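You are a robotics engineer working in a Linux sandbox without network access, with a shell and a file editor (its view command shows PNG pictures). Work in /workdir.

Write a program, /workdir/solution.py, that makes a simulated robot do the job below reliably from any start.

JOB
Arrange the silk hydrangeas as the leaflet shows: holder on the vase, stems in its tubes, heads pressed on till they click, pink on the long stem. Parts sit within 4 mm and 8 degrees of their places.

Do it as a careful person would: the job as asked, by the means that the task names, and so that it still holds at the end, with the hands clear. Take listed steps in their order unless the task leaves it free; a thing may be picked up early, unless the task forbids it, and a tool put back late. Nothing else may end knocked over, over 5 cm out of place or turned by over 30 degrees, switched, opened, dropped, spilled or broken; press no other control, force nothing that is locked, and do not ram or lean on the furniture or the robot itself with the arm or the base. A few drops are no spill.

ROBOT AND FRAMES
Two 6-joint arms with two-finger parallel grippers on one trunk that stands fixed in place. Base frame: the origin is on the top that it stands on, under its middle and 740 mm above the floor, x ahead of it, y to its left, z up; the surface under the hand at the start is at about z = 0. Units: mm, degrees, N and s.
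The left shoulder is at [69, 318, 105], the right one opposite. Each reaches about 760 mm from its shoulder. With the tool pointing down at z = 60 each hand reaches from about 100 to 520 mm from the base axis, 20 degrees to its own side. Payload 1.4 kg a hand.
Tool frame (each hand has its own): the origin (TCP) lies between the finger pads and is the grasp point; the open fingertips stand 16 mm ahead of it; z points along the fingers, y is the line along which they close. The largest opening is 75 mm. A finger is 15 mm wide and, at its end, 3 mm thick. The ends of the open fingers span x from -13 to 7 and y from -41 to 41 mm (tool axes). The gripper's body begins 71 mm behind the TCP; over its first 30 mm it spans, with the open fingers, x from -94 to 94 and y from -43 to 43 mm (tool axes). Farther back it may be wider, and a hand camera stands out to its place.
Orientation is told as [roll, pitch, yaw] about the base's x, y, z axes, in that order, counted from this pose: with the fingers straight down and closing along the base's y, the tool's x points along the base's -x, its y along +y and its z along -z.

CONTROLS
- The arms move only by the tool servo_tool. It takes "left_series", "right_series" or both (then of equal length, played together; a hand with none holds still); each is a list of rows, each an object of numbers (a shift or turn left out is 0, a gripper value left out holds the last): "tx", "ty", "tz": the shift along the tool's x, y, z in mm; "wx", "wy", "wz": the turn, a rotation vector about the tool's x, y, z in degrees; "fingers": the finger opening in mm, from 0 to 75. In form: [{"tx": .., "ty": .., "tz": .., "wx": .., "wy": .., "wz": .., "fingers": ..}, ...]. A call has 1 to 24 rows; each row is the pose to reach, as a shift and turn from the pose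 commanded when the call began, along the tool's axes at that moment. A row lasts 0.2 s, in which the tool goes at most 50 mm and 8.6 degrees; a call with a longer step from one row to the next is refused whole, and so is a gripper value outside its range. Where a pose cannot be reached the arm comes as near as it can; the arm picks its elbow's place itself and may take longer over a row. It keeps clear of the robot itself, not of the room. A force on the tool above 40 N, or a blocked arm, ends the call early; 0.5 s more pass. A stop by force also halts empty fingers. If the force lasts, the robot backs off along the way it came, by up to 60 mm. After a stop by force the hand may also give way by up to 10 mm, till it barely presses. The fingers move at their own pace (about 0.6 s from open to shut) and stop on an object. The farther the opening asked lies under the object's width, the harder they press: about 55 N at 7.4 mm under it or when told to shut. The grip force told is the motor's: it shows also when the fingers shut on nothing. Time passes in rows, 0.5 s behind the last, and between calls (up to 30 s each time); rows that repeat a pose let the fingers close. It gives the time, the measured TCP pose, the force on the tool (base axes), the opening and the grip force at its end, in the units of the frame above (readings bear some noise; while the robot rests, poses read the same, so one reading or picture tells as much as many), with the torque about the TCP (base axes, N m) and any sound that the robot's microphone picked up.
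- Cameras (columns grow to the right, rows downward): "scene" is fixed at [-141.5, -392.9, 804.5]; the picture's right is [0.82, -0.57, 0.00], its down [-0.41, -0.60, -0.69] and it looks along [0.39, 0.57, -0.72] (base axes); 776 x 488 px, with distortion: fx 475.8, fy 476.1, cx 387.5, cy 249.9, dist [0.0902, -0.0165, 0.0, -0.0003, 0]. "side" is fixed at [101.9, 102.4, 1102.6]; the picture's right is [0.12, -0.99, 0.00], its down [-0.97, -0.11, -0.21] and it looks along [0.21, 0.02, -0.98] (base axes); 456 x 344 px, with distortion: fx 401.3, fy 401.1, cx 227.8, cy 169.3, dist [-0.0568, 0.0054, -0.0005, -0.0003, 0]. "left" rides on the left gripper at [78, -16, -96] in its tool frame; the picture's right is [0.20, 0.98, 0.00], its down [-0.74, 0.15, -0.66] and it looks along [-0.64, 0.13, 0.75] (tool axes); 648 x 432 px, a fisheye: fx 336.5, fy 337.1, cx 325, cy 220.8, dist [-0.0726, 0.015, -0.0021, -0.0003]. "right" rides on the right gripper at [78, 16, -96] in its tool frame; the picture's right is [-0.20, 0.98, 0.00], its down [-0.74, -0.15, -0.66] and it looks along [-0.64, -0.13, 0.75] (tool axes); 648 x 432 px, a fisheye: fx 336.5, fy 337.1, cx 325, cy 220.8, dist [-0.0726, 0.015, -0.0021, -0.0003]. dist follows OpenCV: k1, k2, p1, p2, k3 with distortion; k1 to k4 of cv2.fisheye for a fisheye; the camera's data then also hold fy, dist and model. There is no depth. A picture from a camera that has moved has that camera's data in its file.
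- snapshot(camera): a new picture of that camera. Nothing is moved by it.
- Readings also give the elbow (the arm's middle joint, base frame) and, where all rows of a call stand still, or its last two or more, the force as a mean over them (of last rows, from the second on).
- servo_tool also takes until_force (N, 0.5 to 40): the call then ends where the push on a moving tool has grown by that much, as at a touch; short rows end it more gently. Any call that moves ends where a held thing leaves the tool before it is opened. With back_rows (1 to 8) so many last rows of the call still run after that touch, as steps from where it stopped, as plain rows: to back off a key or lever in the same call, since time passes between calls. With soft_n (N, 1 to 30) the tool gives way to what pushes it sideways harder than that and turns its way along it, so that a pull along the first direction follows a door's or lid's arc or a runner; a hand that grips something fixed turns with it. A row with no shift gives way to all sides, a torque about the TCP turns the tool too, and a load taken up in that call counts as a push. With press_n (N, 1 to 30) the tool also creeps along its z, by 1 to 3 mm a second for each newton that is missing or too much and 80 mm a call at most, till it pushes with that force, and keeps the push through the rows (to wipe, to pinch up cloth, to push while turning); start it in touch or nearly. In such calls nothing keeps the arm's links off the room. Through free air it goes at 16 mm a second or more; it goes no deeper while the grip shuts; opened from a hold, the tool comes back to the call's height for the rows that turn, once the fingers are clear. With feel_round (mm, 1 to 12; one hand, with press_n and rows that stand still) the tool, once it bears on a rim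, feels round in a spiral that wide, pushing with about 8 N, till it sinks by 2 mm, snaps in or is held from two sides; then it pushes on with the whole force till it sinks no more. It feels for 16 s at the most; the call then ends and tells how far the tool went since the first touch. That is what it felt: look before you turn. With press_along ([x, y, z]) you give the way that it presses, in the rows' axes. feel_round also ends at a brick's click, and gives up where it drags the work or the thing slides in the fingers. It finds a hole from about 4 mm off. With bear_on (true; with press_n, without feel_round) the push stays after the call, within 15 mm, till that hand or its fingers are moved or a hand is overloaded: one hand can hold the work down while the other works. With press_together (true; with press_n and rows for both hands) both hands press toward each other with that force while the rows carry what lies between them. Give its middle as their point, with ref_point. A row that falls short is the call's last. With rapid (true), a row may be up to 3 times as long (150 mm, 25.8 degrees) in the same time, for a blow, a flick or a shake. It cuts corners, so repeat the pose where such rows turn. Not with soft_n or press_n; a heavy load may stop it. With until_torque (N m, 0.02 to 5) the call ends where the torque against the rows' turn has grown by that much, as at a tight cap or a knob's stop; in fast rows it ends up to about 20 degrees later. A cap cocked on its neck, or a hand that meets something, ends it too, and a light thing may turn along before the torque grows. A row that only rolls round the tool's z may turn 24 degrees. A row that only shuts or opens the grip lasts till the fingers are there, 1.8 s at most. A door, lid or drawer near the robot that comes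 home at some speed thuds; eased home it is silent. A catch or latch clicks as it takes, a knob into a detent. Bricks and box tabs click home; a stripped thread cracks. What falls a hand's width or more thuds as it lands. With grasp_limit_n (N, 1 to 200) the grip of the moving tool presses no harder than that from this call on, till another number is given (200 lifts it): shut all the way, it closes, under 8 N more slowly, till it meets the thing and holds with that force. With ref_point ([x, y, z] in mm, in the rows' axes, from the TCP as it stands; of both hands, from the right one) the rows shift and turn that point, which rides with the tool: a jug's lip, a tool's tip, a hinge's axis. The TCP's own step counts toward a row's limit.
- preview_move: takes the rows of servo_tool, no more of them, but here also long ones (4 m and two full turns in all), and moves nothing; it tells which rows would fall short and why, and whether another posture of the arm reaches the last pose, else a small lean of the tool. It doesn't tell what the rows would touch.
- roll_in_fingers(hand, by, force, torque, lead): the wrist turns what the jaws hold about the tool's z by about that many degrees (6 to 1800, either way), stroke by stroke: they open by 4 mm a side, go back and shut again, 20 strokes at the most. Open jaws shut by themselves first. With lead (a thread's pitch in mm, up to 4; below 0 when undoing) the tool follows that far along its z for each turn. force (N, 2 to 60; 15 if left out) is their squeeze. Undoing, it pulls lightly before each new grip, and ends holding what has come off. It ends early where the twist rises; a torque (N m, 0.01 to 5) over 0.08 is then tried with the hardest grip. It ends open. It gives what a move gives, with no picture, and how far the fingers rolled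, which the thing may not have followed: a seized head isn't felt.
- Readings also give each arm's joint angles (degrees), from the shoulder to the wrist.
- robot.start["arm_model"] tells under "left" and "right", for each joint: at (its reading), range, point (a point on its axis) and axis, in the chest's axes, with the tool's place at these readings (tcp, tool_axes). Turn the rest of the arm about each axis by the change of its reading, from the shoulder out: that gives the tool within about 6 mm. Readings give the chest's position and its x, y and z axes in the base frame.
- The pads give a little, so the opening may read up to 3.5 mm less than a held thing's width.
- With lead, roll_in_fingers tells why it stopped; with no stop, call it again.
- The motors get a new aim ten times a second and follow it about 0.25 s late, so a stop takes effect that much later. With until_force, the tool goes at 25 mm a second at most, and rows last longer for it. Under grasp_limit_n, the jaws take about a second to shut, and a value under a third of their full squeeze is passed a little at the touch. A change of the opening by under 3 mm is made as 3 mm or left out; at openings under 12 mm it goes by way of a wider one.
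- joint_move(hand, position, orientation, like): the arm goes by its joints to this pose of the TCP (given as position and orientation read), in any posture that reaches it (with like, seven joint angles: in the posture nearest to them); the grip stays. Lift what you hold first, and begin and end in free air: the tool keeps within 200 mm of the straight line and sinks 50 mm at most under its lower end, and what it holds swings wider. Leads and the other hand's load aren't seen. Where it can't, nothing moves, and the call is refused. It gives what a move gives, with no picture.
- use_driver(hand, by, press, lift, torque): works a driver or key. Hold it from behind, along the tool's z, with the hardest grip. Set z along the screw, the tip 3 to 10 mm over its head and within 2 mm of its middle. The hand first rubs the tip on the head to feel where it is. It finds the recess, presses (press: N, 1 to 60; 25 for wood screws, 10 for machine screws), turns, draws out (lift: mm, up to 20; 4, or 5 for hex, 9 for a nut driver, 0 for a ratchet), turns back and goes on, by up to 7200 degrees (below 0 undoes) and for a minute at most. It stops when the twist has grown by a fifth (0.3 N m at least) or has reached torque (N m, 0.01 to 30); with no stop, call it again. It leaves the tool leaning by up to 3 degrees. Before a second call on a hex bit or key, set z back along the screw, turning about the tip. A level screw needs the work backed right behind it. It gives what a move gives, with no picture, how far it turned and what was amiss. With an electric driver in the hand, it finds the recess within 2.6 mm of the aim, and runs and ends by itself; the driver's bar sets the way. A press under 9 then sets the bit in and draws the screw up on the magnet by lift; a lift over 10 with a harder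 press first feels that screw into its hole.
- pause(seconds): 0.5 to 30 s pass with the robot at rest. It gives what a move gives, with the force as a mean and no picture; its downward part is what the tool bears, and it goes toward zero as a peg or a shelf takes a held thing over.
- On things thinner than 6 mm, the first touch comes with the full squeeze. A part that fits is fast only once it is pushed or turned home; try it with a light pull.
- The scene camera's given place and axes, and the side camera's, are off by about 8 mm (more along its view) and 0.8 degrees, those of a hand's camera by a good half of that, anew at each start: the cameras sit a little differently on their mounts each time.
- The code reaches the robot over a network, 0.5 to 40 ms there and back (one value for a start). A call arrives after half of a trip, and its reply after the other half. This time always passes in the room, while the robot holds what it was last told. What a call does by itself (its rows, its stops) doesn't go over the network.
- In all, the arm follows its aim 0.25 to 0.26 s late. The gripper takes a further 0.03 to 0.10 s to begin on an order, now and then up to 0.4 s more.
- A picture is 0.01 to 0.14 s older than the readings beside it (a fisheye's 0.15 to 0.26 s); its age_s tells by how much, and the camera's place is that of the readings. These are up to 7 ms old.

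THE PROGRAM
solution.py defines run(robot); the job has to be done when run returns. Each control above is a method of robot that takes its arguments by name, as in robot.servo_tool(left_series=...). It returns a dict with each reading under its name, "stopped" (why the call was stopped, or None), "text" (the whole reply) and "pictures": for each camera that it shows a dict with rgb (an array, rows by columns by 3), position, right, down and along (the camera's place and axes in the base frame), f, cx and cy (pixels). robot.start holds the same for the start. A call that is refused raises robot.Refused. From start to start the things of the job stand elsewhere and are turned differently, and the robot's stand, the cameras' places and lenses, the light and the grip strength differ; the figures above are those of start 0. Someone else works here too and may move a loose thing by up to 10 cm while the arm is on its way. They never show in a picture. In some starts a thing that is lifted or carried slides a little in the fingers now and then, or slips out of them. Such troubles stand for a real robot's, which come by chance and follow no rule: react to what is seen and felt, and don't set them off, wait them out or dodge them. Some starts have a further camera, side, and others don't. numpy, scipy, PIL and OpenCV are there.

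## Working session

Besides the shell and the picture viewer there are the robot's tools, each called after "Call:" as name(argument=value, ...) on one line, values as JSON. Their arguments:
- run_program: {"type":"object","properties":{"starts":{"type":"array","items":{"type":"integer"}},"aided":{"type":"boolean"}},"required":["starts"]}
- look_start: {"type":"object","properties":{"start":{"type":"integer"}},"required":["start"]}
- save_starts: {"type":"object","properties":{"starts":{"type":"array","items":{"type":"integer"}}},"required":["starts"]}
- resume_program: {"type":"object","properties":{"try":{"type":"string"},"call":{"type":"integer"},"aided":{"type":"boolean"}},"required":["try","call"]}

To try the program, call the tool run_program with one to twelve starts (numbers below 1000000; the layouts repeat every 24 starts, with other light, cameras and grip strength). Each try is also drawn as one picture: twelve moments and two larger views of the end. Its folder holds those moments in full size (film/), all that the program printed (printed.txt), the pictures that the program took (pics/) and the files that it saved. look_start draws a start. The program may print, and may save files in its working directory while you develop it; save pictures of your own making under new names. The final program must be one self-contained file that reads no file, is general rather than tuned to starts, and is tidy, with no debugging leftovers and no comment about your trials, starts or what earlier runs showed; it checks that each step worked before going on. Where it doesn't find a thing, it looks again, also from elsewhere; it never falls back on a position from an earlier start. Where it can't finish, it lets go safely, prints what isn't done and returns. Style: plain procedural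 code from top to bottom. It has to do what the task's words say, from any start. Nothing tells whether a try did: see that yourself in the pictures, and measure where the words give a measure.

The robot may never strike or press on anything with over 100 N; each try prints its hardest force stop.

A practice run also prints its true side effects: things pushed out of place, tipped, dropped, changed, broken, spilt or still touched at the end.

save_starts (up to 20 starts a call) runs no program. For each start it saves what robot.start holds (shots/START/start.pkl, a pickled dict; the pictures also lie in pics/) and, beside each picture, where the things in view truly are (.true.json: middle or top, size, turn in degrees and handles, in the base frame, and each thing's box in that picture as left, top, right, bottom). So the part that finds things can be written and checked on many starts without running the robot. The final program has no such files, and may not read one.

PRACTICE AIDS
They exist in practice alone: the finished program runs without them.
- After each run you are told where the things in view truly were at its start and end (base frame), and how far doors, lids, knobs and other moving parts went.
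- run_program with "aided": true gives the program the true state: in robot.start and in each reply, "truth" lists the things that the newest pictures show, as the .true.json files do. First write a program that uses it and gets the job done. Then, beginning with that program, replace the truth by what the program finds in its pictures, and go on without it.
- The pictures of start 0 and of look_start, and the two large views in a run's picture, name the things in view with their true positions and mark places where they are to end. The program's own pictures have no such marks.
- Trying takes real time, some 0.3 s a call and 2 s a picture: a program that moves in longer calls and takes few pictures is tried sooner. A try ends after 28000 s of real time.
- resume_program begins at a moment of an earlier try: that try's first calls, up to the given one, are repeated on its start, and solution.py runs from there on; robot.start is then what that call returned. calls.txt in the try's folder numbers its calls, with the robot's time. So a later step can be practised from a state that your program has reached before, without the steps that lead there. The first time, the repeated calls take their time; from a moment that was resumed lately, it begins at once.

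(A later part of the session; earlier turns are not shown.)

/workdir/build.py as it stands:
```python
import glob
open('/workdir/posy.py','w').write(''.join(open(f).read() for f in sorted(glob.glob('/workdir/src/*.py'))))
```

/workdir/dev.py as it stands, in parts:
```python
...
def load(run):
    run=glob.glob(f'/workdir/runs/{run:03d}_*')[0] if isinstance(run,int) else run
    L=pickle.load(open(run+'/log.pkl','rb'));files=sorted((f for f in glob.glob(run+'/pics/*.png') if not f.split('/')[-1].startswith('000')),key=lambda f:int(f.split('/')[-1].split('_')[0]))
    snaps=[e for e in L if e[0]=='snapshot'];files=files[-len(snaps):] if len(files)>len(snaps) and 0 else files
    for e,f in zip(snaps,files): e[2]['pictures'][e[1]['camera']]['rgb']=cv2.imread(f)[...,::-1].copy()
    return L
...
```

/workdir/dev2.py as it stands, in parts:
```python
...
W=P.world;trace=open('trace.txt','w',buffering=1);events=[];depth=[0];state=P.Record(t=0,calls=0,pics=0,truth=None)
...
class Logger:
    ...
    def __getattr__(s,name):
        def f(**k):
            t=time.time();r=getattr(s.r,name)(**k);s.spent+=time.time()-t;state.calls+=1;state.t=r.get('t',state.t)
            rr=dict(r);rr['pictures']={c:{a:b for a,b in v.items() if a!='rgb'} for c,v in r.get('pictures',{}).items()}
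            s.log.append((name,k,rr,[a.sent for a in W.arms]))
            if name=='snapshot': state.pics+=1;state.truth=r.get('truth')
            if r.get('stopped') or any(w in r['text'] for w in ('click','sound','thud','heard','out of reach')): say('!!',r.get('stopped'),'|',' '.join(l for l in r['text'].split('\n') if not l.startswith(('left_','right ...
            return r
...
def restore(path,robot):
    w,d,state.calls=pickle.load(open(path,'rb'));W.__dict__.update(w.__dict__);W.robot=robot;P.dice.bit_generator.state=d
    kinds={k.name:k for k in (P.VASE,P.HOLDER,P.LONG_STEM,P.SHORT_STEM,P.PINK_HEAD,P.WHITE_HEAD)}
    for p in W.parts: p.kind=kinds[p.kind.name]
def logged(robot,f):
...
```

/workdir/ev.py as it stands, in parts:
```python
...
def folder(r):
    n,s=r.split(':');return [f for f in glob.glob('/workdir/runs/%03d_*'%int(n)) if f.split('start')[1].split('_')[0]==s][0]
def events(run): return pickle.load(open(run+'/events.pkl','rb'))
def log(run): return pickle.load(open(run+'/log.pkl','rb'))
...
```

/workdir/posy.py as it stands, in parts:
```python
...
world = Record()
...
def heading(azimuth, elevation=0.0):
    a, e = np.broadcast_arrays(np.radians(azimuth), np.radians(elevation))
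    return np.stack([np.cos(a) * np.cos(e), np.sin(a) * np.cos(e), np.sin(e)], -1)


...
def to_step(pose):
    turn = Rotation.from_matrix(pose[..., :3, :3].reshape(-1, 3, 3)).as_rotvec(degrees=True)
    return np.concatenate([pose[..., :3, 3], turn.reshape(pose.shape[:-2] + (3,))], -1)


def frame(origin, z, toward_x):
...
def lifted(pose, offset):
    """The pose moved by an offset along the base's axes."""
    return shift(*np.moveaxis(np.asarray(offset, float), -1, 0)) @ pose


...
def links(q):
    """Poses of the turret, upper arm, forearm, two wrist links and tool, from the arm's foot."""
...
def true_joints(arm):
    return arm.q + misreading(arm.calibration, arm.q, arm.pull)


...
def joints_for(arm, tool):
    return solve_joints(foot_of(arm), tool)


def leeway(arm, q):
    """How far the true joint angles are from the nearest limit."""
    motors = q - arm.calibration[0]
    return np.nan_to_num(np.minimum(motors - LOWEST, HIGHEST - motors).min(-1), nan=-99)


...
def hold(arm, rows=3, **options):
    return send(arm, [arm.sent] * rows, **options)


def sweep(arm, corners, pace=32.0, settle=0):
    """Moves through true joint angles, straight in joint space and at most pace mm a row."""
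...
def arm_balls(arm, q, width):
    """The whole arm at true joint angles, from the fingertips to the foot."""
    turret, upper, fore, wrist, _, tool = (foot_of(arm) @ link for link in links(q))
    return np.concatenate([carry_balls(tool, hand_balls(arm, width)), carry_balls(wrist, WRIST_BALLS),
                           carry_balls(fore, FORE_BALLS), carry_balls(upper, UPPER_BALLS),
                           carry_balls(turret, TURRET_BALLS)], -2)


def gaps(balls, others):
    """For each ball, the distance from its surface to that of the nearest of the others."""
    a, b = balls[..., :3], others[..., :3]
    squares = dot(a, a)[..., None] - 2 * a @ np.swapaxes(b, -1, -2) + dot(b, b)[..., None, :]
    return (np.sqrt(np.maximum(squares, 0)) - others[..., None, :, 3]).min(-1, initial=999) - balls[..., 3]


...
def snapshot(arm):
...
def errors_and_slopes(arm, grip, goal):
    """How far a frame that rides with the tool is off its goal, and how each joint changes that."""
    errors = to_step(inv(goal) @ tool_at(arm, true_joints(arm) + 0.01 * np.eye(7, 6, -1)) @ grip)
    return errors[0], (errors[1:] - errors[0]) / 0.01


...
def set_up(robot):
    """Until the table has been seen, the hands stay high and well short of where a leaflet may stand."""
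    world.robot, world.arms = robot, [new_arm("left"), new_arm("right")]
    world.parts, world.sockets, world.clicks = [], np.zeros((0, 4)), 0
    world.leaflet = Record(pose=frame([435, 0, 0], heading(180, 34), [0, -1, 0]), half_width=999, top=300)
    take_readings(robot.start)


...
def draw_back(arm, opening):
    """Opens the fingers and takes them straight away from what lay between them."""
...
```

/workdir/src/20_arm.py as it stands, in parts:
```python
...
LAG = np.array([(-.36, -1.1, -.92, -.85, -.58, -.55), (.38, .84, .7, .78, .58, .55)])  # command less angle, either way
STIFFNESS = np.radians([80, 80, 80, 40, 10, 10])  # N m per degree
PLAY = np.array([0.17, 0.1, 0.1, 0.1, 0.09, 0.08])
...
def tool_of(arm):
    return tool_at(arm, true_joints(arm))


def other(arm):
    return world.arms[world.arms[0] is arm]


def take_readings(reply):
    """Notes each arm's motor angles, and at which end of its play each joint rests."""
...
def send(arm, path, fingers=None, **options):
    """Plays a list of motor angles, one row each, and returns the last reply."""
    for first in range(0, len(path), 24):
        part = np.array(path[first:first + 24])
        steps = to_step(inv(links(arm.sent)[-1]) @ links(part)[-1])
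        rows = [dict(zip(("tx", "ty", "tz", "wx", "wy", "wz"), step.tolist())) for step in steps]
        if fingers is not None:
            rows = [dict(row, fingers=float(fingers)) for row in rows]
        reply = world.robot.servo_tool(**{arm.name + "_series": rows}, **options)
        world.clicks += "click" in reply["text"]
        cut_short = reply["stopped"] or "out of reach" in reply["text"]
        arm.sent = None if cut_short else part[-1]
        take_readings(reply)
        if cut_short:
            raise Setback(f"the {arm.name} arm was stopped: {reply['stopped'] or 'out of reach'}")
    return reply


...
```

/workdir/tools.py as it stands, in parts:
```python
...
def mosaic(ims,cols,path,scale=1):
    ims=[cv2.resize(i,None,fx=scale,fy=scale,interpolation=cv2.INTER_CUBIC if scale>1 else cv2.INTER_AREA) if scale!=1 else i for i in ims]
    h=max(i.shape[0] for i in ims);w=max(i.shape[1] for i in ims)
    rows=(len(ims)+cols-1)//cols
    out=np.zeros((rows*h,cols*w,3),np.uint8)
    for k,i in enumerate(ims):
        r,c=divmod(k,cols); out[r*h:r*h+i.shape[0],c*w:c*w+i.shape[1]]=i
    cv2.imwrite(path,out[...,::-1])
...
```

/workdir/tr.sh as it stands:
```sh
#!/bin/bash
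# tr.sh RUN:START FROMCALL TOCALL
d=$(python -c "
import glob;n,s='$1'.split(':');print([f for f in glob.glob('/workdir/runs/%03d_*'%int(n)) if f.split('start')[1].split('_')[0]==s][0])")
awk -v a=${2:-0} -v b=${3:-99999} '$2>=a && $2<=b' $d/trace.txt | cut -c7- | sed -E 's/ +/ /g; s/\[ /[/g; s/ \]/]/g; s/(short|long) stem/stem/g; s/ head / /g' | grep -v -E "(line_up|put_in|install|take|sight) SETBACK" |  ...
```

Call:
run_program(starts=[0], aided=true)

```text
start 0: the program ran to its end; ended at 28 s after 18 calls; force stops 0; side effects: none; picture: runs/014_start0/film.png
truly, at the start (base frame, mm): posy vase middle [410.0, 173.0, 40.0], turned -176.0 degrees; stem holder middle [199.0, -215.0, 31.0], turned -128.0 degrees; long flower stem middle [356.0, 425.0, 38.0], turned -86.0 degrees; short flower stem middle [238.0, 459.0, 25.0], turned -97.0 degrees; short flower stem middle [234.0, 376.0, 20.0], turned -145.0 degrees; hydrangea head middle [281.0, -180.0, 56.0], turned -74.0 degrees; hydrangea head middle [361.0, -27.0, 56.0], turned -74.0 degrees; hydrangea head middle [396.0, -147.0, 56.0], turned -74.0 degrees; parts board middle [335.0, 507.0, 17.0], turned -74.0 degrees; parts board middle [320.0, -101.0, 15.0], turned -74.0 degrees
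truly, at the end (base frame, mm): posy vase middle [410.0, 173.0, 40.0], turned -176.0 degrees; stem holder middle [199.0, -215.0, 31.0], turned -128.0 degrees; long flower stem middle [356.0, 425.0, 38.0], turned -86.0 degrees; short flower stem middle [238.0, 459.0, 25.0], turned -97.0 degrees; short flower stem middle [234.0, 376.0, 20.0], turned -145.0 degrees; hydrangea head middle [281.0, -180.0, 56.0], turned -74.0 degrees; hydrangea head middle [361.0, -27.0, 56.0], turned -74.0 degrees; hydrangea head middle [396.0, -147.0, 56.0], turned -74.0 degrees; parts board middle [335.0, 507.0, 17.0], turned -74.0 degrees; parts board middle [320.0, -101.0, 15.0], turned -74.0 degrees
3 [   0.  -331.5 -339.4 -144.7   -8.6   25.7] [ 67.1  -1.7 145.   -0.5  11.1  83.4]
2 [ 1.6 -0.4  2.4] [-0.   0.5  0.5  1.6  0.2 -0.3] [ 0.  -0.  -0.   0.1 -0.1 -0. ]
4 [0.7 1.8 3. ] [ 0.1  1.   1.   3.2  0.4 -0.5] [-0.1 -0.   0.   0.1 -0.2 -0.1]
6 [0.5 1.9 4.4] [-0.   1.4  1.4  4.9  0.5 -0.9] [ 0.   0.1  0.1  0.1 -0.2 -0. ]
8 [-0.3  0.6  6.1] [ 0.   1.8  1.8  6.5  0.7 -1.2] [-0.   0.1  0.1  0.2 -0.3  0. ]
10 [0.6 2.1 8.6] [ 0.   2.3  2.2  8.   0.9 -1.6] [-0.   0.1  0.2  0.3 -0.4  0.1]
12 [1.  2.5 9.1] [-0.1  2.7  2.7  9.4  1.1 -1.9] [ 0.1  0.1  0.2  0.5 -0.5  0.1]
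14 [-0.3  2.5 11.3] [ 0.   3.1  3.2 11.1  1.3 -2.2] [-0.   0.2  0.3  0.6 -0.6  0.1]
16 [-0.8  0.1 14.1] [-0.1  3.5  3.7 12.6  1.5 -2.6] [ 0.1  0.3  0.2  0.7 -0.7  0.3]
18 [ 0.1  0.2 14.8] [-0.3  3.9  4.1 14.2  1.7 -2.9] [ 0.3  0.4  0.3  0.7 -0.8  0.3]
GAVE UP the left arm was stopped: stopped in row 5 (left hand): the arm was blocked (hand on something outside); the commanded pose is now the measured one
calls 18 pics 0 real 23 robot 23 cpu 1 mem 136
```

```bash
cd /workdir && cat >> dev2.py <<'E'
def resume(robot,spec,call):
    "the world as it was after a call of an earlier whole run"
    import glob,ev
    run=ev.folder(spec);L=ev.log(run);first=int(open(run+'/first.txt').read()) if os.path.exists(run+'/first.txt') else 0
    cks=[(int(l.split()[1]),l.split()[-1]) for l in open(run+'/trace.txt') if ' checkpoint ' in l and int(l.split()[1])<=call]
    path=f'{run}/ck_{cks[-1][1]}.pkl' if cks else open(run+'/from.txt').read();restore(path,robot);at=state.calls
    open('from.txt','w').write(path);open('first.txt','w').write(str(call))
    for n,k,r,s in L[max(at-first,0):call-first]:
        if 'left_position' in r: P.take_readings(r)
    if call>at:
        for a,s in zip(W.arms,L[call-first][3]): a.sent=s
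        e=[e for e in ev.events(run) if e['call']<=call][-1];v=e['views'][-1]
        for p,T,h in zip(W.parts,v['poses'],e['held']):
            p.pose,p.arm=T,None
            if h: p.arm=W.arms[h=='right'];p.arm.held=p;p.pose=np.linalg.inv(v['states'][h].tool)@T
    state.calls=call
E
sed -i 's/np.radians(\[80, 80, 80, 40, 10, 10\])/np.radians([80, 80, 80, 10, 10, 10])/' src/20_arm.py && python build.py
cat > solution.py <<'E'
import sys;sys.path.insert(0,'/workdir')
import dev2,posy as P,numpy as np
def go(robot):
    dev2.resume(robot,'13:1',683);W=P.world;head=W.parts[2];arm=head.arm;grip=head.pose
    line=P.tool_of(arm)@grip
    _,slopes=P.errors_and_slopes(arm,grip,line)
    lead=-np.degrees(slopes[:,2])/1000/P.STIFFNESS;base=arm.q.copy();print(lead)
    for f in np.arange(2,26,1.5):
        r=P.send(arm,list(np.linspace(arm.sent,base+f*lead,3)[1:])+[base+f*lead]*1)
        off=P.to_step(np.linalg.inv(line)@P.tool_of(arm)@grip)
        print(f,arm.force,arm.sent-arm.q,off,W.clicks)
        if f%3==2 or W.clicks: P.snapshot(P.other(arm))
        if W.clicks or np.linalg.norm(off[:2])>9: break
    print(r['text'][-400:])
    P.send(arm,list(np.linspace(arm.sent,arm.q,8)[1:]));P.snapshot(P.other(arm))
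    P.draw_back(arm,75);P.snapshot(P.other(arm))
def run(robot): dev2.logged(robot,go)
E
tail -3 runs/013_start1/calls.txt | cut -c1-200; sed -n 683,684p runs/013_start1/calls.txt | cut -c1-200
```

```text
699 1256.4 s servo_tool
700 1260.2 s servo_tool
701 1260.2 s snapshot
683 1237.6 s servo_tool
684 1237.7 s snapshot
```

Call:
resume_program(try="013_start1", call=683, aided=true)

```text
start 1: the program ran to its end; ended at 1250 s after 15 calls; force stops 0; side effects: posy head0 is still touched; picture: runs/015_start1/film.png
truly, at the start (base frame, mm): posy vase middle [403.0, -61.0, 40.0], turned 131.0 degrees; stem holder middle [253.0, -298.0, 35.0], turned -168.0 degrees; long flower stem middle [552.0, 337.0, 31.0], turned 45.0 degrees; short flower stem middle [280.0, 257.0, 27.0], turned -171.0 degrees; short flower stem middle [169.0, 211.0, 19.0], turned 110.0 degrees; hydrangea head middle [282.0, -396.0, 56.0], turned -100.0 degrees; hydrangea head middle [423.0, -294.0, 56.0], turned -100.0 degrees; hydrangea head middle [401.0, -417.0, 56.0], turned -100.0 degrees; parts board middle [345.0, 265.0, 17.0], turned -90.0 degrees; parts board middle [353.0, -343.0, 15.0], turned -100.0 degrees; leaflet middle [626.0, -28.0, 133.0], turned -92.0 degrees
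truly, at the end (base frame, mm): posy vase middle [403.0, -61.0, 40.0], turned 131.0 degrees; stem holder middle [403.0, -61.0, 97.0], turned 148.0 degrees; long flower stem middle [457.0, -65.0, 150.0], turned -1.0 degrees; short flower stem middle [382.0, -18.0, 134.0], turned 115.0 degrees; short flower stem middle [378.0, -102.0, 133.0], turned -118.0 degrees; hydrangea head middle [472.0, -66.0, 244.0], turned -94.0 degrees; hydrangea head middle [423.0, -294.0, 56.0], turned -100.0 degrees; hydrangea head middle [401.0, -417.0, 56.0], turned -100.0 degrees; leaflet middle [626.0, -28.0, 133.0], turned -92.0 degrees; parts board middle [345.0, 265.0, 17.0], turned -90.0 degrees; parts board middle [353.0, -343.0, 15.0], turned -100.0 degrees
[ 0.07  0.27  0.27  1.08  0.03 -0.13]
2.0 [1.  0.4 2. ] [ 0.03  0.33  0.54  1.55  0.05 -0.21] [-0.64 -0.93 -3.25 -0.41  0.66 -0.1 ] 0
3.5 [ 1.6 -0.3  4.5] [ 0.1   0.83  0.85  3.17  0.12 -0.32] [-1.17 -1.   -3.37 -0.47  0.62 -0.01] 0
5.0 [2.6 0.  4.7] [ 0.12  1.13  1.26  4.59  0.12 -0.5 ] [-1.57 -0.85 -4.78 -0.65  0.86 -0.01] 0
6.5 [3.8 1.4 7.7] [ 0.22  1.53  1.57  6.2  -0.02 -0.63] [-1.16 -1.33 -5.48 -0.79  0.87 -0.12] 0
8.0 [ 2.2 -0.3  6.4] [ 0.31  2.02  1.98  7.72  0.   -0.69] [-1.72 -1.73 -5.3  -0.9   0.79 -0.06] 0
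9.5 [3.7 0.4 7.8] [ 0.43  2.22  2.29  9.04  0.01 -0.81] [-1.48 -2.43 -8.15 -1.23  1.25 -0.16] 0
11.0 [-1.5 -2.5  4.8] [ 0.53  2.69  2.7  10.45  0.09 -0.96] [-2.25 -2.94 -8.37 -1.32  1.34 -0.16] 0
12.5 [-0.5 -2.8  6.1] [ 0.56  3.12  3.1  11.97  0.08 -1.11] [-2.91 -2.81 -8.62 -1.42  1.37 -0.1 ] 0
14.0 [ 1.9 -2.   9.2] [ 0.67  3.47  3.51 13.48  0.09 -1.27] [-2.87 -3.1  -9.21 -1.51  1.47 -0.14] 0
GAVE UP the right arm was stopped: stopped in row 3 (right hand): the arm was blocked; the commanded pose is now the measured one
calls 698 pics 5 real 30 robot 30 cpu 2 mem 145
```

```bash
cd /workdir && cat > t23.py <<'E'
"crops of all snapshots of a run around a pixel: t23.py run x y half"
import sys,glob,cv2,tools
F=sorted((f for f in glob.glob(sys.argv[1]+'/pics/*.png') if not f.split('/')[-1].startswith('000')),key=lambda f:int(f.split('/')[-1].split('_')[0]))
x,y,h=map(int,sys.argv[2:5]);ims=[]
for f in F[-8:]:
    im=tools.rd(f);im=cv2.copyMakeBorder(im,h,h,h,h,0)[y:y+2*h,x:x+2*h];ims.append(cv2.resize(im,(360,360),interpolation=cv2.INTER_CUBIC))
tools.mosaic(ims,4,'tmp/a.png');print(F[-8:])
E
python t23.py runs/015_start1 330 200 150; cat runs/015_start1/trace.txt
```

```text
['runs/015_start1/pics/742_left.png', 'runs/015_start1/pics/746_left.png', 'runs/015_start1/pics/749_left.png', 'runs/015_start1/pics/752_left.png', 'runs/015_start1/pics/755_left.png']
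 1250  698 !! stopped in row 3 (right hand): the arm was blocked; the commanded pose is now the measured one | right joints allow a turn about the tool's z of: [80.0, -160.0] heard: snap stops so far: 1 stopped in row 3 (right hand): the arm was blocked; the commanded pose is now the measured one
```

View /workdir/tmp/a.png

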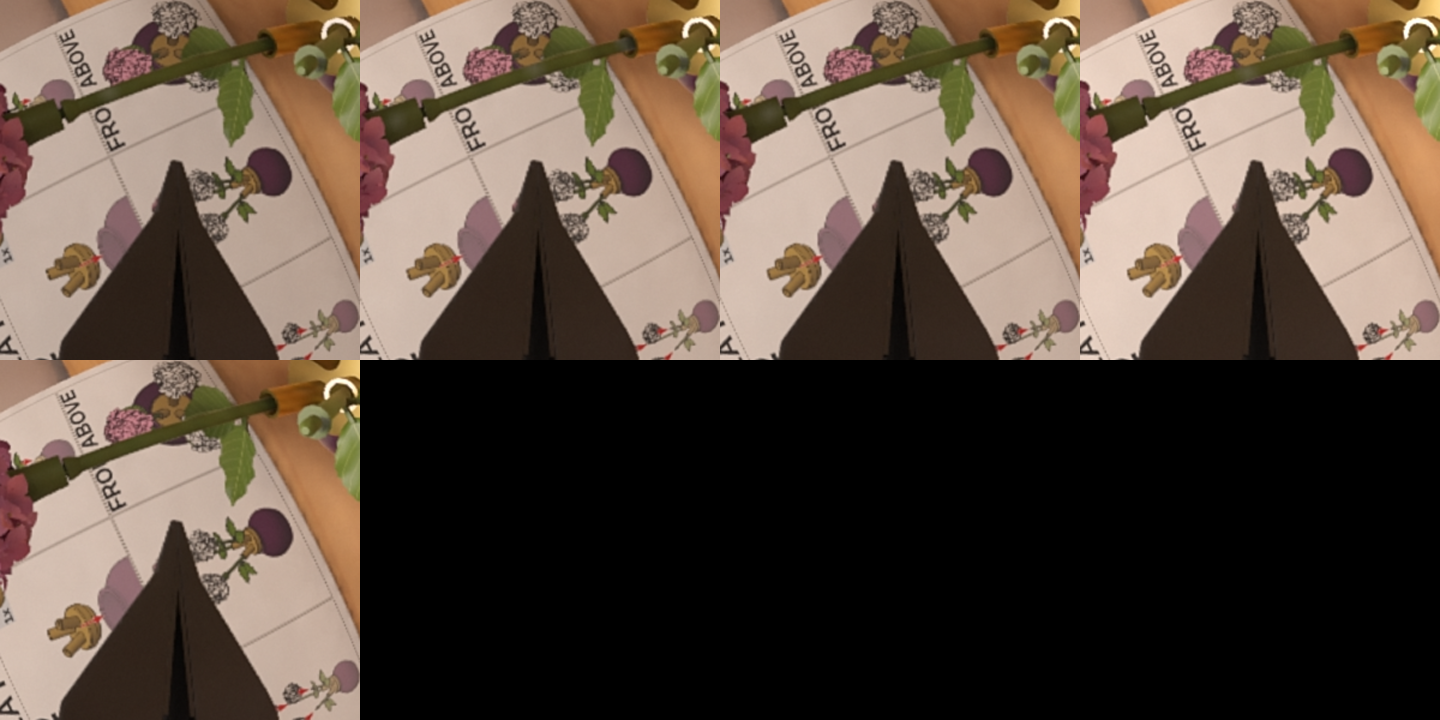

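```bash
cd /workdir && python - <<'E'
import ev,numpy as np
L=ev.log('runs/015_start1')
print(L[-1][2]['text']);print(L[-1][2].keys())
for e in L: 
    if 'heard' in e[2]['text']: print(e[2]['t'])
E
python - <<'E'
import cv2
im=cv2.imread('/workdir/runs/015_start1/film.png');print(im.shape)
E
```

```text
t: 1249.7
left_position: [429.0, -17.4, 218.2]
left_orientation: [-55.4, -3.4, 28.0]
left_force: [0.2, 0.4, -1.4]
left_ft_torque: [-0.02, -0.03, -0.03]
left_gripper_width: 0.0
left_grasp_force: 12.2
left_joint angles: [27.8, 11.6, 0.0, 92.6, 24.7, 64.2, 66.5]
left_elbow: [125.1, 266.1, 363.9]
right_position: [474.2, -65.8, 256.3]
right_orientation: [39.7, -26.8, -19.2]
right_force: [1.5, 0.3, 1.4]
right_ft_torque: [-0.01, 0.02, -0.01]
right_gripper_width: 53.5
right_grasp_force: 26.7
right_joint angles: [21.2, 17.4, 0.0, 66.4, 51.5, 74.9, 36.8]
right_elbow: [152.0, -263.9, 356.9]
right joints allow a turn about the tool's z of: [80.0, -160.0]
chest position: [-0.0, 0.0, 105.1]
chest axes: [[1.0, 0.0, 0.0], [0.0, 1.0, 0.0], [0.0, 0.0, 1.0]]
heard: snap
stops so far: 1
stopped in row 3 (right hand): the arm was blocked; the commanded pose is now the measured one
dict_keys(['stopped', 'text', 't', 'left_position', 'left_orientation', 'left_force', 'left_ft_torque', 'left_gripper_width', 'left_grasp_force', 'left_joint angles', 'left_elbow', 'right_position', 'right_orientation', 'right_force', 'right_ft_torque', 'right_gripper_width', 'right_grasp_force', 'right_joint angles', 'right_elbow', "right joints allow a turn about the tool's z of", 'chest position', 'chest axes', 'heard', 'stops so far', 'stopped in row 3 (right hand)', 'truth', 'pictures'])
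1249.7
(1000, 1280, 3)
```

```bash
cd /workdir && sed -i 's/world.clicks += "click" in reply\["text"\]/world.clicks += any(sound in str(reply.get("heard")) for sound in ("snap", "click"))/' src/20_arm.py && python build.py
sed -i "s/('click','sound','thud','heard','out of reach')/('heard','out of reach')/; s/l.startswith(('left_','right_','chest','t:'))/l.startswith(('left','right','chest','t:','stops so'))/" dev2.py
cat > solution.py <<'E'
import sys;sys.path.insert(0,'/workdir')
import dev2,posy as P,numpy as np
def go(robot):
    dev2.resume(robot,'13:1',683);W=P.world;head=W.parts[2];arm=head.arm;grip=head.pose
    line=P.tool_of(arm)@grip
    for f in (3,5,8,11,14,17,20):
        r=robot.servo_tool(right_series=[{}]*6,press_n=f,press_along=(-grip[:3,2]).tolist(),bear_on=True);P.take_readings(r)
        off=P.to_step(np.linalg.inv(line)@P.tool_of(arm)@grip)
        print(f,r['t'],arm.force,arm.q,off,r.get('heard'),r['stopped'])
        if r.get('heard') or np.linalg.norm(off[:2])>14: break
    print(r['text'][-400:])
def run(robot): dev2.logged(robot,go)
E
```

```text
(no output)
```

Call:
resume_program(try="013_start1", call=683, aided=true)

```text
start 1: the program ran to its end; ended at 1246 s after 5 calls; force stops 0; side effects: posy head0 is still touched; picture: runs/016_start1/film.png
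truly, at the start (base frame, mm): posy vase middle [403.0, -61.0, 40.0], turned 131.0 degrees; stem holder middle [253.0, -298.0, 35.0], turned -168.0 degrees; long flower stem middle [552.0, 337.0, 31.0], turned 45.0 degrees; short flower stem middle [280.0, 257.0, 27.0], turned -171.0 degrees; short flower stem middle [169.0, 211.0, 19.0], turned 110.0 degrees; hydrangea head middle [282.0, -396.0, 56.0], turned -100.0 degrees; hydrangea head middle [423.0, -294.0, 56.0], turned -100.0 degrees; hydrangea head middle [401.0, -417.0, 56.0], turned -100.0 degrees; parts board middle [345.0, 265.0, 17.0], turned -90.0 degrees; parts board middle [353.0, -343.0, 15.0], turned -100.0 degrees; leaflet middle [626.0, -28.0, 133.0], turned -92.0 degrees
truly, at the end (base frame, mm): posy vase middle [403.0, -61.0, 40.0], turned 131.0 degrees; stem holder middle [405.0, -60.0, 100.0], turned 149.0 degrees; long flower stem middle [465.0, -58.0, 147.0], turned 2.0 degrees; short flower stem middle [388.0, -15.0, 136.0], turned 116.0 degrees; short flower stem middle [385.0, -100.0, 140.0], turned -117.0 degrees; hydrangea head middle [480.0, -58.0, 243.0], turned -93.0 degrees; hydrangea head middle [423.0, -294.0, 56.0], turned -100.0 degrees; hydrangea head middle [401.0, -417.0, 56.0], turned -100.0 degrees; leaflet middle [626.0, -28.0, 133.0], turned -92.0 degrees; parts board middle [345.0, 265.0, 17.0], turned -90.0 degrees; parts board middle [353.0, -343.0, 15.0], turned -100.0 degrees
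3 1239.5 [7.  2.4 6.3] [ 21.09  15.9   69.1   47.8  -15.48  37.08] [ 2.76  1.49 -1.11  0.68 -1.31  0.3 ] None None
5 1241.2 [5.7 2.3 6.6] [ 21.17  14.22  72.3   44.8  -15.43  37.07] [ 3.09  2.04 -2.01  1.33 -2.62  0.57] None None
8 1242.9 [5.5 0.9 6.4] [ 21.21  12.06  76.7   40.   -15.49  37.38] [ 5.23  3.98 -2.1   2.61 -4.76  1.02] None None
11 1244.7 [5.5 0.7 9.4] [ 21.4    9.75  81.7   33.9  -15.43  37.69] [ 8.32  7.85 -1.31  4.36 -7.54  1.57] None None
14 1246.4 [ 5.4 -0.5 10.2] [ 21.79   7.36  87.8   26.6  -14.95  38.12] [ 12.25  12.51  -4.27   6.15 -10.49   2.03] None None
5.8, 0.06, 9.29]
right_still pressing with: 14
right_ft_torque: [-0.07, 0.04, 0.06]
right_gripper_width: 53.5
right_grasp_force: 26.0
right_joint angles: [21.8, 7.4, 0.0, 87.8, 26.6, 75.1, 38.1]
right_elbow: [110.0, -280.2, 367.0]
right joints allow a turn about the tool's z of: [80.0, -160.0]
chest position: [-0.0, 0.0, 105.1]
chest axes: [[1.0, 0.0, 0.0001], [0.0, 1.0, 0.0], [-0.0001, 0.0, 1.0]]
calls 688 pics 0 real 17 robot 17 cpu 1 mem 131
```

```bash
cd /workdir && cat > solution.py <<'E'
import sys;sys.path.insert(0,'/workdir')
import dev2,posy as P,numpy as np
def go(robot):
    P.set_up(robot);arm=P.world.arms[0];d=P.dice
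    spot=P.tool_of(arm)[:3,3]*[1,1,0]
    n=60000
    T=P.frame(np.tile(spot+[0,0,10],(n,1)),-P.heading(d.uniform(0,360,n),d.uniform(30,90,n)),d.normal(size=(n,3)))
    q=P.joints_for(arm,T);ok=(P.leeway(arm,q)>22)&(P.leeway(arm,P.joints_for(arm,P.lifted(T,[0,0,80])))>5)&(P.leeway(arm,P.joints_for(arm,P.lifted(T,[0,0,-60])))>3);T,q=T[ok],q[ok]
    b=P.arm_balls(arm,q,0);ok=(b[:,28:-P.TRUNK_COUNT,2]-b[:,28:-P.TRUNK_COUNT,3]).min(1)>28;T,q=T[ok],q[ok]
    lev=(P.links(q[:,None]+0.01*np.eye(6))[-1][...,2,3]-P.links(q)[-1][:,None,2,3])/np.radians(.01)
    P.hold(arm,1,fingers=0)
    for want in ((-50,0),(-100,0),(-40,130),(-190,0)):
        k=np.linalg.norm(lev[:,3:5]-want,axis=1).argmin();print(lev[k],q[k])
        P.sweep(arm,[P.joints_for(arm,P.lifted(T[k],[0,0,80]))]);P.sweep(arm,[P.joints_for(arm,P.lifted(T[k],[0,0,25]))],settle=3)
        for z in range(20,-20,-4):
            P.sweep(arm,[P.joints_for(arm,P.lifted(T[k],[0,0,z]))],settle=2)
            if P.tool_of(arm)[2,3]-10-z>9: break
        base=arm.q.copy();lead=-lev[k]/1000/P.STIFFNESS;last=''
        try:
          for f in range(2,36,1):
            P.send(arm,[base+f*lead]*2)
            last='%d F%s e%s cart %s'%(f,arm.force,arm.sent-arm.q,P.to_step(np.linalg.inv(P.links(arm.q)[-1])@P.links(arm.sent)[-1]))
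            if np.linalg.norm(arm.force)>36: break
        except (P.Setback,robot.Refused) as e: print(e)
        print(last)
        P.sweep(arm,[P.joints_for(arm,P.lifted(T[k],[0,0,80]))])
def run(robot): dev2.logged(robot,go)
E
```

```text
(no output)
```

Call:
run_program(starts=[0], aided=true)

```text
start 0: the program ran to its end; ended at 172 s after 157 calls; force stops 0; side effects: none; picture: runs/017_start0/film.png
truly, at the start (base frame, mm): posy vase middle [410.0, 173.0, 40.0], turned -176.0 degrees; stem holder middle [199.0, -215.0, 31.0], turned -128.0 degrees; long flower stem middle [356.0, 425.0, 38.0], turned -86.0 degrees; short flower stem middle [238.0, 459.0, 25.0], turned -97.0 degrees; short flower stem middle [234.0, 376.0, 20.0], turned -145.0 degrees; hydrangea head middle [281.0, -180.0, 56.0], turned -74.0 degrees; hydrangea head middle [361.0, -27.0, 56.0], turned -74.0 degrees; hydrangea head middle [396.0, -147.0, 56.0], turned -74.0 degrees; parts board middle [335.0, 507.0, 17.0], turned -74.0 degrees; parts board middle [320.0, -101.0, 15.0], turned -74.0 degrees
truly, at the end (base frame, mm): posy vase middle [410.0, 173.0, 40.0], turned -176.0 degrees; stem holder middle [199.0, -215.0, 31.0], turned -128.0 degrees; long flower stem middle [356.0, 424.0, 38.0], turned -86.0 degrees; short flower stem middle [238.0, 457.0, 25.0], turned -97.0 degrees; short flower stem middle [234.0, 375.0, 20.0], turned -146.0 degrees; hydrangea head middle [281.0, -180.0, 56.0], turned -74.0 degrees; hydrangea head middle [361.0, -27.0, 56.0], turned -74.0 degrees; hydrangea head middle [396.0, -147.0, 56.0], turned -74.0 degrees; parts board middle [335.0, 506.0, 17.0], turned -73.0 degrees; parts board middle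 [320.0, -101.0, 15.0], turned -74.0 degrees
[   0.  -331.6 -274.8  -49.     0.9    5.8] [ 69.1  12.4 117.8  32.8  12.9  57.3]
35 F[-0.3  0.8 28.4] e[-0.2  7.2  6.3  9.2  0.5 -1.2] cart [ 60.9 -90.9  28.5  19.   11.6  -5.8]
[   0.  -331.6 -314.4 -101.1   -0.1   14.8] [ 68.9   3.7 132.3  14.9  13.1  61.9]
35 F[-2.6  2.5 28.4] e[-0.5  7.3  7.2 19.4  1.5 -3. ] cart [  70.5 -149.    -7.6   29.5   15.3   -9.9]
[   0.  -312.  -233.4  -31.4  107.4  -29.3] [ 88.1  17.3 123.2  17.6  42.1  -7.5]
35 F[-0.2  2.1 28.3] e[ -0.3   6.9   5.    6.9 -19.7   5.8] cart [ 87.5  81.8   4.2 -20.5  15.   -3.8]
[   0.  -331.6 -345.5 -171.     3.5  -28.4] [ 69.8  -3.  153.  -17.6 -12.2 -69.9]
the left arm was stopped: stopped in row 2 (left hand): the arm was blocked (hand on something outside); the commanded pose is now the measured one
16 F[-1.7  1.5 12.6] e[-0.4  3.7  3.6 15.3  0.5  2. ] cart [ 39.9 107.2 -17.4 -20.1   8.9   7.2]
calls 157 pics 0 real 137 robot 136 cpu 2 mem 225
```

```bash
cd /workdir && python - <<'E'
s=open('solution.py').read()
s=s.replace("for want in ((-50,0),(-100,0),(-40,130),(-190,0)):","for want,step in (((-190,0),.5),((-190,0),.75),((-100,0),2),((-40,0),3)):").replace("for f in range(2,36,1):","for f in np.r_[2,4,6,8,np.arange(10,30,step)]:").replace("'%d F","'%.1f F")
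open('solution.py','w').write(s)
E
```

```text
(no output)
```

Call:
run_program(starts=[0], aided=true)

```text
start 0: the program ran to its end; ended at 120 s after 97 calls; force stops 0; side effects: none; picture: runs/018_start0/film.png
truly, at the start (base frame, mm): posy vase middle [410.0, 173.0, 40.0], turned -176.0 degrees; stem holder middle [199.0, -215.0, 31.0], turned -128.0 degrees; long flower stem middle [356.0, 425.0, 38.0], turned -86.0 degrees; short flower stem middle [238.0, 459.0, 25.0], turned -97.0 degrees; short flower stem middle [234.0, 376.0, 20.0], turned -145.0 degrees; hydrangea head middle [281.0, -180.0, 56.0], turned -74.0 degrees; hydrangea head middle [361.0, -27.0, 56.0], turned -74.0 degrees; hydrangea head middle [396.0, -147.0, 56.0], turned -74.0 degrees; parts board middle [335.0, 507.0, 17.0], turned -74.0 degrees; parts board middle [320.0, -101.0, 15.0], turned -74.0 degrees
truly, at the end (base frame, mm): posy vase middle [410.0, 173.0, 40.0], turned -176.0 degrees; stem holder middle [199.0, -215.0, 31.0], turned -128.0 degrees; long flower stem middle [356.0, 425.0, 38.0], turned -86.0 degrees; short flower stem middle [238.0, 458.0, 25.0], turned -97.0 degrees; short flower stem middle [234.0, 376.0, 20.0], turned -145.0 degrees; hydrangea head middle [281.0, -180.0, 56.0], turned -74.0 degrees; hydrangea head middle [361.0, -27.0, 56.0], turned -74.0 degrees; hydrangea head middle [396.0, -147.0, 56.0], turned -74.0 degrees; parts board middle [335.0, 507.0, 17.0], turned -73.0 degrees; parts board middle [320.0, -101.0, 15.0], turned -74.0 degrees
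[   0.  -331.6 -345.5 -171.     3.5  -28.4] [ 69.8  -3.  153.  -17.6 -12.2 -69.9]
the left arm was stopped: stopped in row 2 (left hand): the arm was blocked (hand on something outside); the commanded pose is now the measured one
17.0 F[-0.3  1.7 15.1] e[-0.4  3.8  3.7 16.   0.3  2.3] cart [ 40.5 111.7 -18.9 -21.    9.1   7.6]
[   0.  -331.6 -345.5 -171.     3.5  -28.4] [ 69.8  -3.  153.  -17.6 -12.2 -69.9]
the left arm was stopped: stopped in row 2 (left hand): the arm was blocked (hand on something outside); the commanded pose is now the measured one
15.2 F[-0.3 -1.1 13.3] e[-0.4  3.2  3.4 14.8  0.5  1.6] cart [ 38.5 100.5 -16.3 -18.9   8.5   6.8]
[   0.  -331.6 -314.4 -101.1   -0.1   14.8] [ 68.9   3.7 132.3  14.9  13.1  61.9]
28.0 F[ 0.4  2.4 25.6] e[-0.4  5.8  5.7 15.4  1.3 -2.3] cart [  57.2 -119.4    2.3   23.8   11.8   -7.1]
[   0.  -331.6 -266.4  -39.1   -0.5    1.7] [ 68.8  14.3 115.2  31.8   5.8  23.3]
28.0 F[ 0.8  2.3 27.7] e[-0.4  5.8  4.7  5.9  0.7 -0.4] cart [ 70.2 -33.5  25.6   7.2  14.7  -1.3]
calls 97 pics 0 real 84 robot 83 cpu 2 mem 226
```

```bash
cd /workdir && python - <<'E'
s=open('solution.py').read()
s=s.replace("for want,step in (((-190,0),.5),((-190,0),.75),((-100,0),2),((-40,0),3)):","for want,fs in (((-190,0),[4,8,12,16,20,24]+[24]*10),((-190,0),list(range(2,28,1))[:24]),((-190,0),[4,8,12,16,20,24,24,24,20,16,12,8,4,2]),((-190,0),[4,8,12,16,20,24])):")
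s=s.replace("for f in np.r_[2,4,6,8,np.arange(10,30,step)]:","for f in [0]:").replace("P.send(arm,[base+f*lead]*2)","t=dev2.state.t;P.send(arm,[base+f*lead for f in fs])").replace("print(last)","print(last,dev2.state.t-t,arm.force,arm.q-base)")
open('solution.py','w').write(s)
E
```

```text
(no output)
```

Call:
run_program(starts=[0], aided=true)

```text
start 0: the program ran to its end; ended at 73 s after 42 calls; force stops 0; side effects: none; picture: runs/019_start0/film.png
truly, at the start (base frame, mm): posy vase middle [410.0, 173.0, 40.0], turned -176.0 degrees; stem holder middle [199.0, -215.0, 31.0], turned -128.0 degrees; long flower stem middle [356.0, 425.0, 38.0], turned -86.0 degrees; short flower stem middle [238.0, 459.0, 25.0], turned -97.0 degrees; short flower stem middle [234.0, 376.0, 20.0], turned -145.0 degrees; hydrangea head middle [281.0, -180.0, 56.0], turned -74.0 degrees; hydrangea head middle [361.0, -27.0, 56.0], turned -74.0 degrees; hydrangea head middle [396.0, -147.0, 56.0], turned -74.0 degrees; parts board middle [335.0, 507.0, 17.0], turned -74.0 degrees; parts board middle [320.0, -101.0, 15.0], turned -74.0 degrees
truly, at the end (base frame, mm): posy vase middle [410.0, 173.0, 40.0], turned -176.0 degrees; stem holder middle [199.0, -215.0, 31.0], turned -128.0 degrees; long flower stem middle [356.0, 425.0, 38.0], turned -86.0 degrees; short flower stem middle [238.0, 459.0, 25.0], turned -97.0 degrees; short flower stem middle [234.0, 376.0, 20.0], turned -145.0 degrees; hydrangea head middle [281.0, -180.0, 56.0], turned -74.0 degrees; hydrangea head middle [361.0, -27.0, 56.0], turned -74.0 degrees; hydrangea head middle [396.0, -147.0, 56.0], turned -74.0 degrees; parts board middle [335.0, 507.0, 17.0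], turned -74.0 degrees; parts board middle [320.0, -101.0, 15.0], turned -74.0 degrees
[   0.  -331.6 -345.5 -171.     3.5  -28.4] [ 69.8  -3.  153.  -17.6 -12.2 -69.9]
the left arm was stopped: stopped in row 16 (left hand): the arm was blocked (hand on something outside); the commanded pose is now the measured one
 4.300000000000001 [ 1.5 -2.3  5.9] [ 0.2 -0.4  0.   0.9 -0.1 -0.2]
[   0.  -331.6 -345.5 -171.     3.5  -28.4] [ 69.8  -3.  153.  -17.6 -12.2 -69.9]
the left arm was stopped: stopped in row 24 (left hand): the arm was blocked (hand on something outside); the commanded pose is now the measured one
 5.899999999999999 [ 1.8 -2.5  4.4] [ 0.1 -0.7  0.4  0.5  0.   0.1]
[   0.  -331.6 -345.5 -171.     3.5  -28.4] [ 69.8  -3.  153.  -17.6 -12.2 -69.9]
0.0 F[ 1.3 -6.2  8.1] e[-0.2  0.5  0.3  2.5 -0.   0.3] cart [ 6.7 14.4 -0.4 -2.9  1.2  1.2] 3.3999999999999986 [ 1.3 -6.2  8.1] [ 0.2  0.   0.2 -0.5 -0.   0.1]
[   0.  -331.6 -345.5 -171.     3.5  -28.4] [ 69.8  -3.  153.  -17.6 -12.2 -69.9]
the left arm was stopped: stopped in row 6 (left hand): the arm was blocked (hand on something outside); the commanded pose is now the measured one
 2.200000000000003 [ 1.1 -2.   3.2] [ 0.3 -0.5  0.2  0.4 -0.1 -0.1]
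calls 42 pics 0 real 54 robot 53 cpu 2 mem 226
```

```bash
cd /workdir && python ev.py 60 b4 13:1@701,627 && python - <<'E'
import ev
L=ev.log(ev.folder('13:1'))
for t in L[-1][2]['truth']: print({k:v for k,v in t.items() if k!='box'})
import json,glob
for t in json.load(open(glob.glob('shots/1/*scene.true.json')[0] if glob.glob('shots/1/*scene.true.json') else glob.glob('shots/1/pics/*scene.true.json')[0])): 
    if 'head' in str(t): print(t)
E
```

```text
{'name': 'posy vase', 'centre': [403.0, -61.0, 40.0], 'size': [108.0, 108.0, 80.0], 'yaw': 131.0, 'tilt': 0, 'foot_top_z': [0.0, 80.0]}
{'name': 'stem holder', 'centre': [403.0, -61.0, 97.0], 'size': [58.0, 58.0, 54.0], 'yaw': 149.0, 'tilt': 0, 'foot_top_z': [70.0, 124.0]}
{'name': 'long flower stem', 'centre': [458.0, -62.0, 151.0], 'size': [49.0, 59.0, 136.0], 'yaw': 2.0, 'tilt': 20, 'foot_top_z': [78.0, 223.0]}
{'name': 'short flower stem', 'centre': [382.0, -18.0, 133.0], 'size': [49.0, 59.0, 99.0], 'yaw': 115.0, 'tilt': 20, 'foot_top_z': [78.0, 189.0]}
{'name': 'short flower stem', 'centre': [379.0, -103.0, 134.0], 'size': [49.0, 59.0, 99.0], 'yaw': -116.0, 'tilt': 20, 'foot_top_z': [78.0, 190.0]}
{'name': 'hydrangea head', 'centre': [489.0, -61.0, 238.0], 'size': [56.0, 54.0, 71.0], 'yaw': -89.0, 'tilt': 53, 'foot_top_z': [195.0, 281.0]}
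{'name': 'hydrangea head', 'centre': [423.0, -294.0, 56.0], 'size': [56.0, 54.0, 71.0], 'yaw': -100.0, 'tilt': 0, 'foot_top_z': [20.0, 91.0]}
{'name': 'hydrangea head', 'centre': [401.0, -417.0, 56.0], 'size': [56.0, 54.0, 71.0], 'yaw': -100.0, 'tilt': 0, 'foot_top_z': [20.0, 91.0]}
{'name': 'leaflet', 'centre': [626.0, -28.0, 133.0], 'size': [420.0, 193.0, 265.0], 'yaw': -92.0, 'tilt': 0, 'foot_top_z': [0.0, 265.0]}
{'name': 'parts board', 'centre': [353.0, -343.0, 15.0], 'size': [240.0, 250.0, 29.0], 'yaw': -100.0, 'tilt': 0, 'foot_top_z': [0.0, 29.0]}
{'name': 'parts board', 'centre': [345.0, 265.0, 17.0], 'size': [240.0, 250.0, 34.0], 'yaw': -90.0, 'tilt': 0, 'foot_top_z': [0.0, 34.0]}
```

```bash
cd /workdir && grep -n '!!' runs/013_start0/trace.txt | cut -c1-420 | head; cat > t24.py <<'E'
import ev,posy as P,numpy as np
np.set_printoptions(precision=1,suppress=True,linewidth=200)
for spec in ['13:0','13:1','13:2','13:7']:
  run=ev.folder(spec);L=ev.log(run);ev.world(run);W=P.world;out=[]
  for i,(n,k,r,s) in enumerate(L):
    if n!='servo_tool': continue
    P.take_readings(r)
    B=[P.arm_balls(a,P.true_joints(a),a.width) for a in W.arms]
    g=P.gaps(B[0],B[1]);g2=P.gaps(B[1],B[0])
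    bad='reach' in r['text']
    out.append((g.min(),i+1,g.argmin(),g2.argmin(),bad))
    if bad: print('bad',out[-1],len(B[0]),[a.width for a in W.arms])
  print(spec,[(round(o[0]),*map(int,o[1:])) for o in sorted(out)[:40:3]])
E
python t24.py
```

```text
122:  625  290     !! None | right hand out of reach, approached as far as the arm can: row 3 (row 3: the arm would meet the other arm; short by 6.0 mm and 1.0 degrees) right joints allow a turn about the tool's z of: [200.0, 0.0]
126:  626  291     !! None | left hand out of reach, approached as far as the arm can: row 2 (row 2: the arm would meet the other arm; short by 6.0 mm and 3.0 degrees) left joints allow a turn about the tool's z of: [20.0, 0.0]
129:  627  292     !! None | left hand out of reach, approached as far as the arm can: row 1 (row 1: the arm would meet the other arm; short by 8.0 mm and 3.0 degrees) left joints allow a turn about the tool's z of: [20.0, 0.0]
bad (np.float64(6.523128771386425), 290, np.int64(60), np.int64(28), True) 67 [0.0, 26.1]
bad (np.float64(6.367628197787923), 291, np.int64(60), np.int64(28), True) 67 [0.0, 26.1]
bad (np.float64(6.770325406019339), 292, np.int64(60), np.int64(28), True) 67 [0.0, 26.1]
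13:0 [(6, 291, 60, 28, 1), (11, 289, 60, 28, 0), (28, 287, 60, 28, 0), (33, 177, 36, 39, 0), (34, 284, 60, 28, 0), (37, 188, 61, 54, 0), (37, 191, 61, 54, 0), (38, 185, 61, 54, 0), (39, 194, 61, 54, 0), (42, 196, 61, 54, 0), (44, 163, 23, 2, 0), (50, 161, 29, 5, 0), (51, 159, 29, 5, 0), (53, 158, 29, 5, 0)]
13:1 [(31, 115, 4, 20, 0), (35, 150, 23, 44, 0), (35, 320, 5, 5, 0), (36, 321, 5, 5, 0), (37, 621, 51, 51, 0), (37, 608, 21, 2, 0), (38, 381, 29, 44, 0), (38, 619, 51, 51, 0), (38, 324, 5, 5, 0), (39, 510, 29, 51, 0), (39, 326, 5, 5, 0), (40, 499, 0, 0, 0), (40, 563, 51, 51, 0), (40, 612, 21, 2, 0)]
13:2 [(19, 403, 29, 51, 0), (25, 478, 27, 1, 0), (27, 647, 1, 18, 0), (27, 659, 1, 20, 0), (27, 737, 27, 1, 0), (27, 730, 21, 1, 0), (28, 484, 51, 36, 0), (28, 668, 1, 14, 0), (28, 661, 1, 20, 0), (28, 662, 1, 20, 0), (28, 666, 1, 20, 0), (28, 632, 1, 24, 0), (29, 656, 1, 18, 0), (29, 731, 21, 1, 0)]
13:7 [(28, 255, 3, 1, 0), (31, 227, 5, 0, 0), (33, 223, 5, 0, 0), (37, 393, 54, 38, 0), (38, 257, 3, 1, 0), (38, 394, 54, 38, 0), (38, 397, 54, 38, 0), (38, 236, 42, 11, 0), (38, 232, 42, 11, 0), (39, 246, 42, 10, 0), (39, 297, 9, 0, 0), (39, 234, 42, 11, 0), (39, 164, 42, 41, 0), (39, 229, 42, 11, 0)]
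```

```bash
cd /workdir && cat > t25.py <<'E'
"when did things jump? t25.py RUN:START..."
import ev,sys,numpy as np
for spec in sys.argv[1:]:
  L=ev.log(ev.folder(spec));known=[];out=[]
  for i,(n,k,r,s) in enumerate(L):
    if n=='servo_tool': last=r
    if n!='snapshot' or not r.get('truth'): continue
    for t in r['truth']:
        c=np.array(t['centre']);same=[q for q in known if q[0]==t['name']]
        near=[q for q in same if np.linalg.norm(q[1]-c)<6]
        if near: near[0][2]=i+1;continue
        tcp=[np.linalg.norm(np.array(last[h+'_position'])-c) for h in ('left','right')]
        if i>85 and min(tcp)>70 and c[2]<70: out.append('%d %s %s yaw %d tilt %d (earlier %s)'%(i+1,t['name'],c,t['yaw'],t['tilt'],[(q[1].tolist(),q[2]) for q in same if np.linalg.norm(q[1]-c)<130]))
        known.append([t['name'],c,i+1])
  print(spec,*out,sep='\n  ')
E
python t25.py 13:0 13:1 13:2 13:7; ./tr.sh 13:0 80 215 110 | grep -E "install|locate|take |lift|put_in|search"
```

```text
13:0
13:1
13:2
13:7
 82 search <vase 0> [..] -> 0.86 [396.9 175.4 75.] az 0 tilt 0.0 
 82 search <holder 1> [..] -> 0.62 [190.5 -212.7 17.] az -163 tilt 9.1 
 82 search <pink 2> [..] -> 0.68 [271.5 -178.5 20.2] az 0 tilt 0.0 
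 82 search <white 3> [..] -> 0.78 [385.5 -144.8 20.9] az 0 tilt 0.0 
 82 search <white 4> [..] -> 0.77 [350.9 -24.5 18.9] az 0 tilt 0.0 
 82 search <stem 5> [..] -> 0.83 [263.4 406.4 13.2] az -144 tilt 56.2 (2s)
 82 search <stem 6> [..] -> 0.85 [337.7 490.6 10.8] az -85 tilt 49.8 
 82 search <stem 7> [..] -> 0.84 [236.1 509.6 12.2] az -105 tilt 51.2 (2s)
 82 locate <stem 5>
 92 search <stem 5> [v84l v86l v89l v92l] [233.6 385.2 37.6] -> 0.77 [204.1 380. 5.6] az -152 tilt 49.6 
 99 locate <stem 6>
 106 locate <stem 7>
 115 locate <vase 0>
 120 install <holder 1> <vase 0> .
 120 locate <holder 1>
 126 take <holder 1> plan(left cost 1.4 grip [5.6 -2.2 42.7 89. -114. -26.2])
 139 lift <holder 1>
 149 put_in <holder 1> plan(left cost 0.8 grip [7.7 -2.2 42.8 92.6 -110. -25.5])
 166 put_in <holder 1> plan(left cost 0.9 grip [8.9 -1.8 42. 93.1 -108.3 -26.2])
 202 install <stem 6> <holder 1> .
 202 locate <stem 6>
 207 take <stem 6> plan(left cost 1.6 grip [56.9 0. 31.2 33.1 -111.9 -20.8])
```

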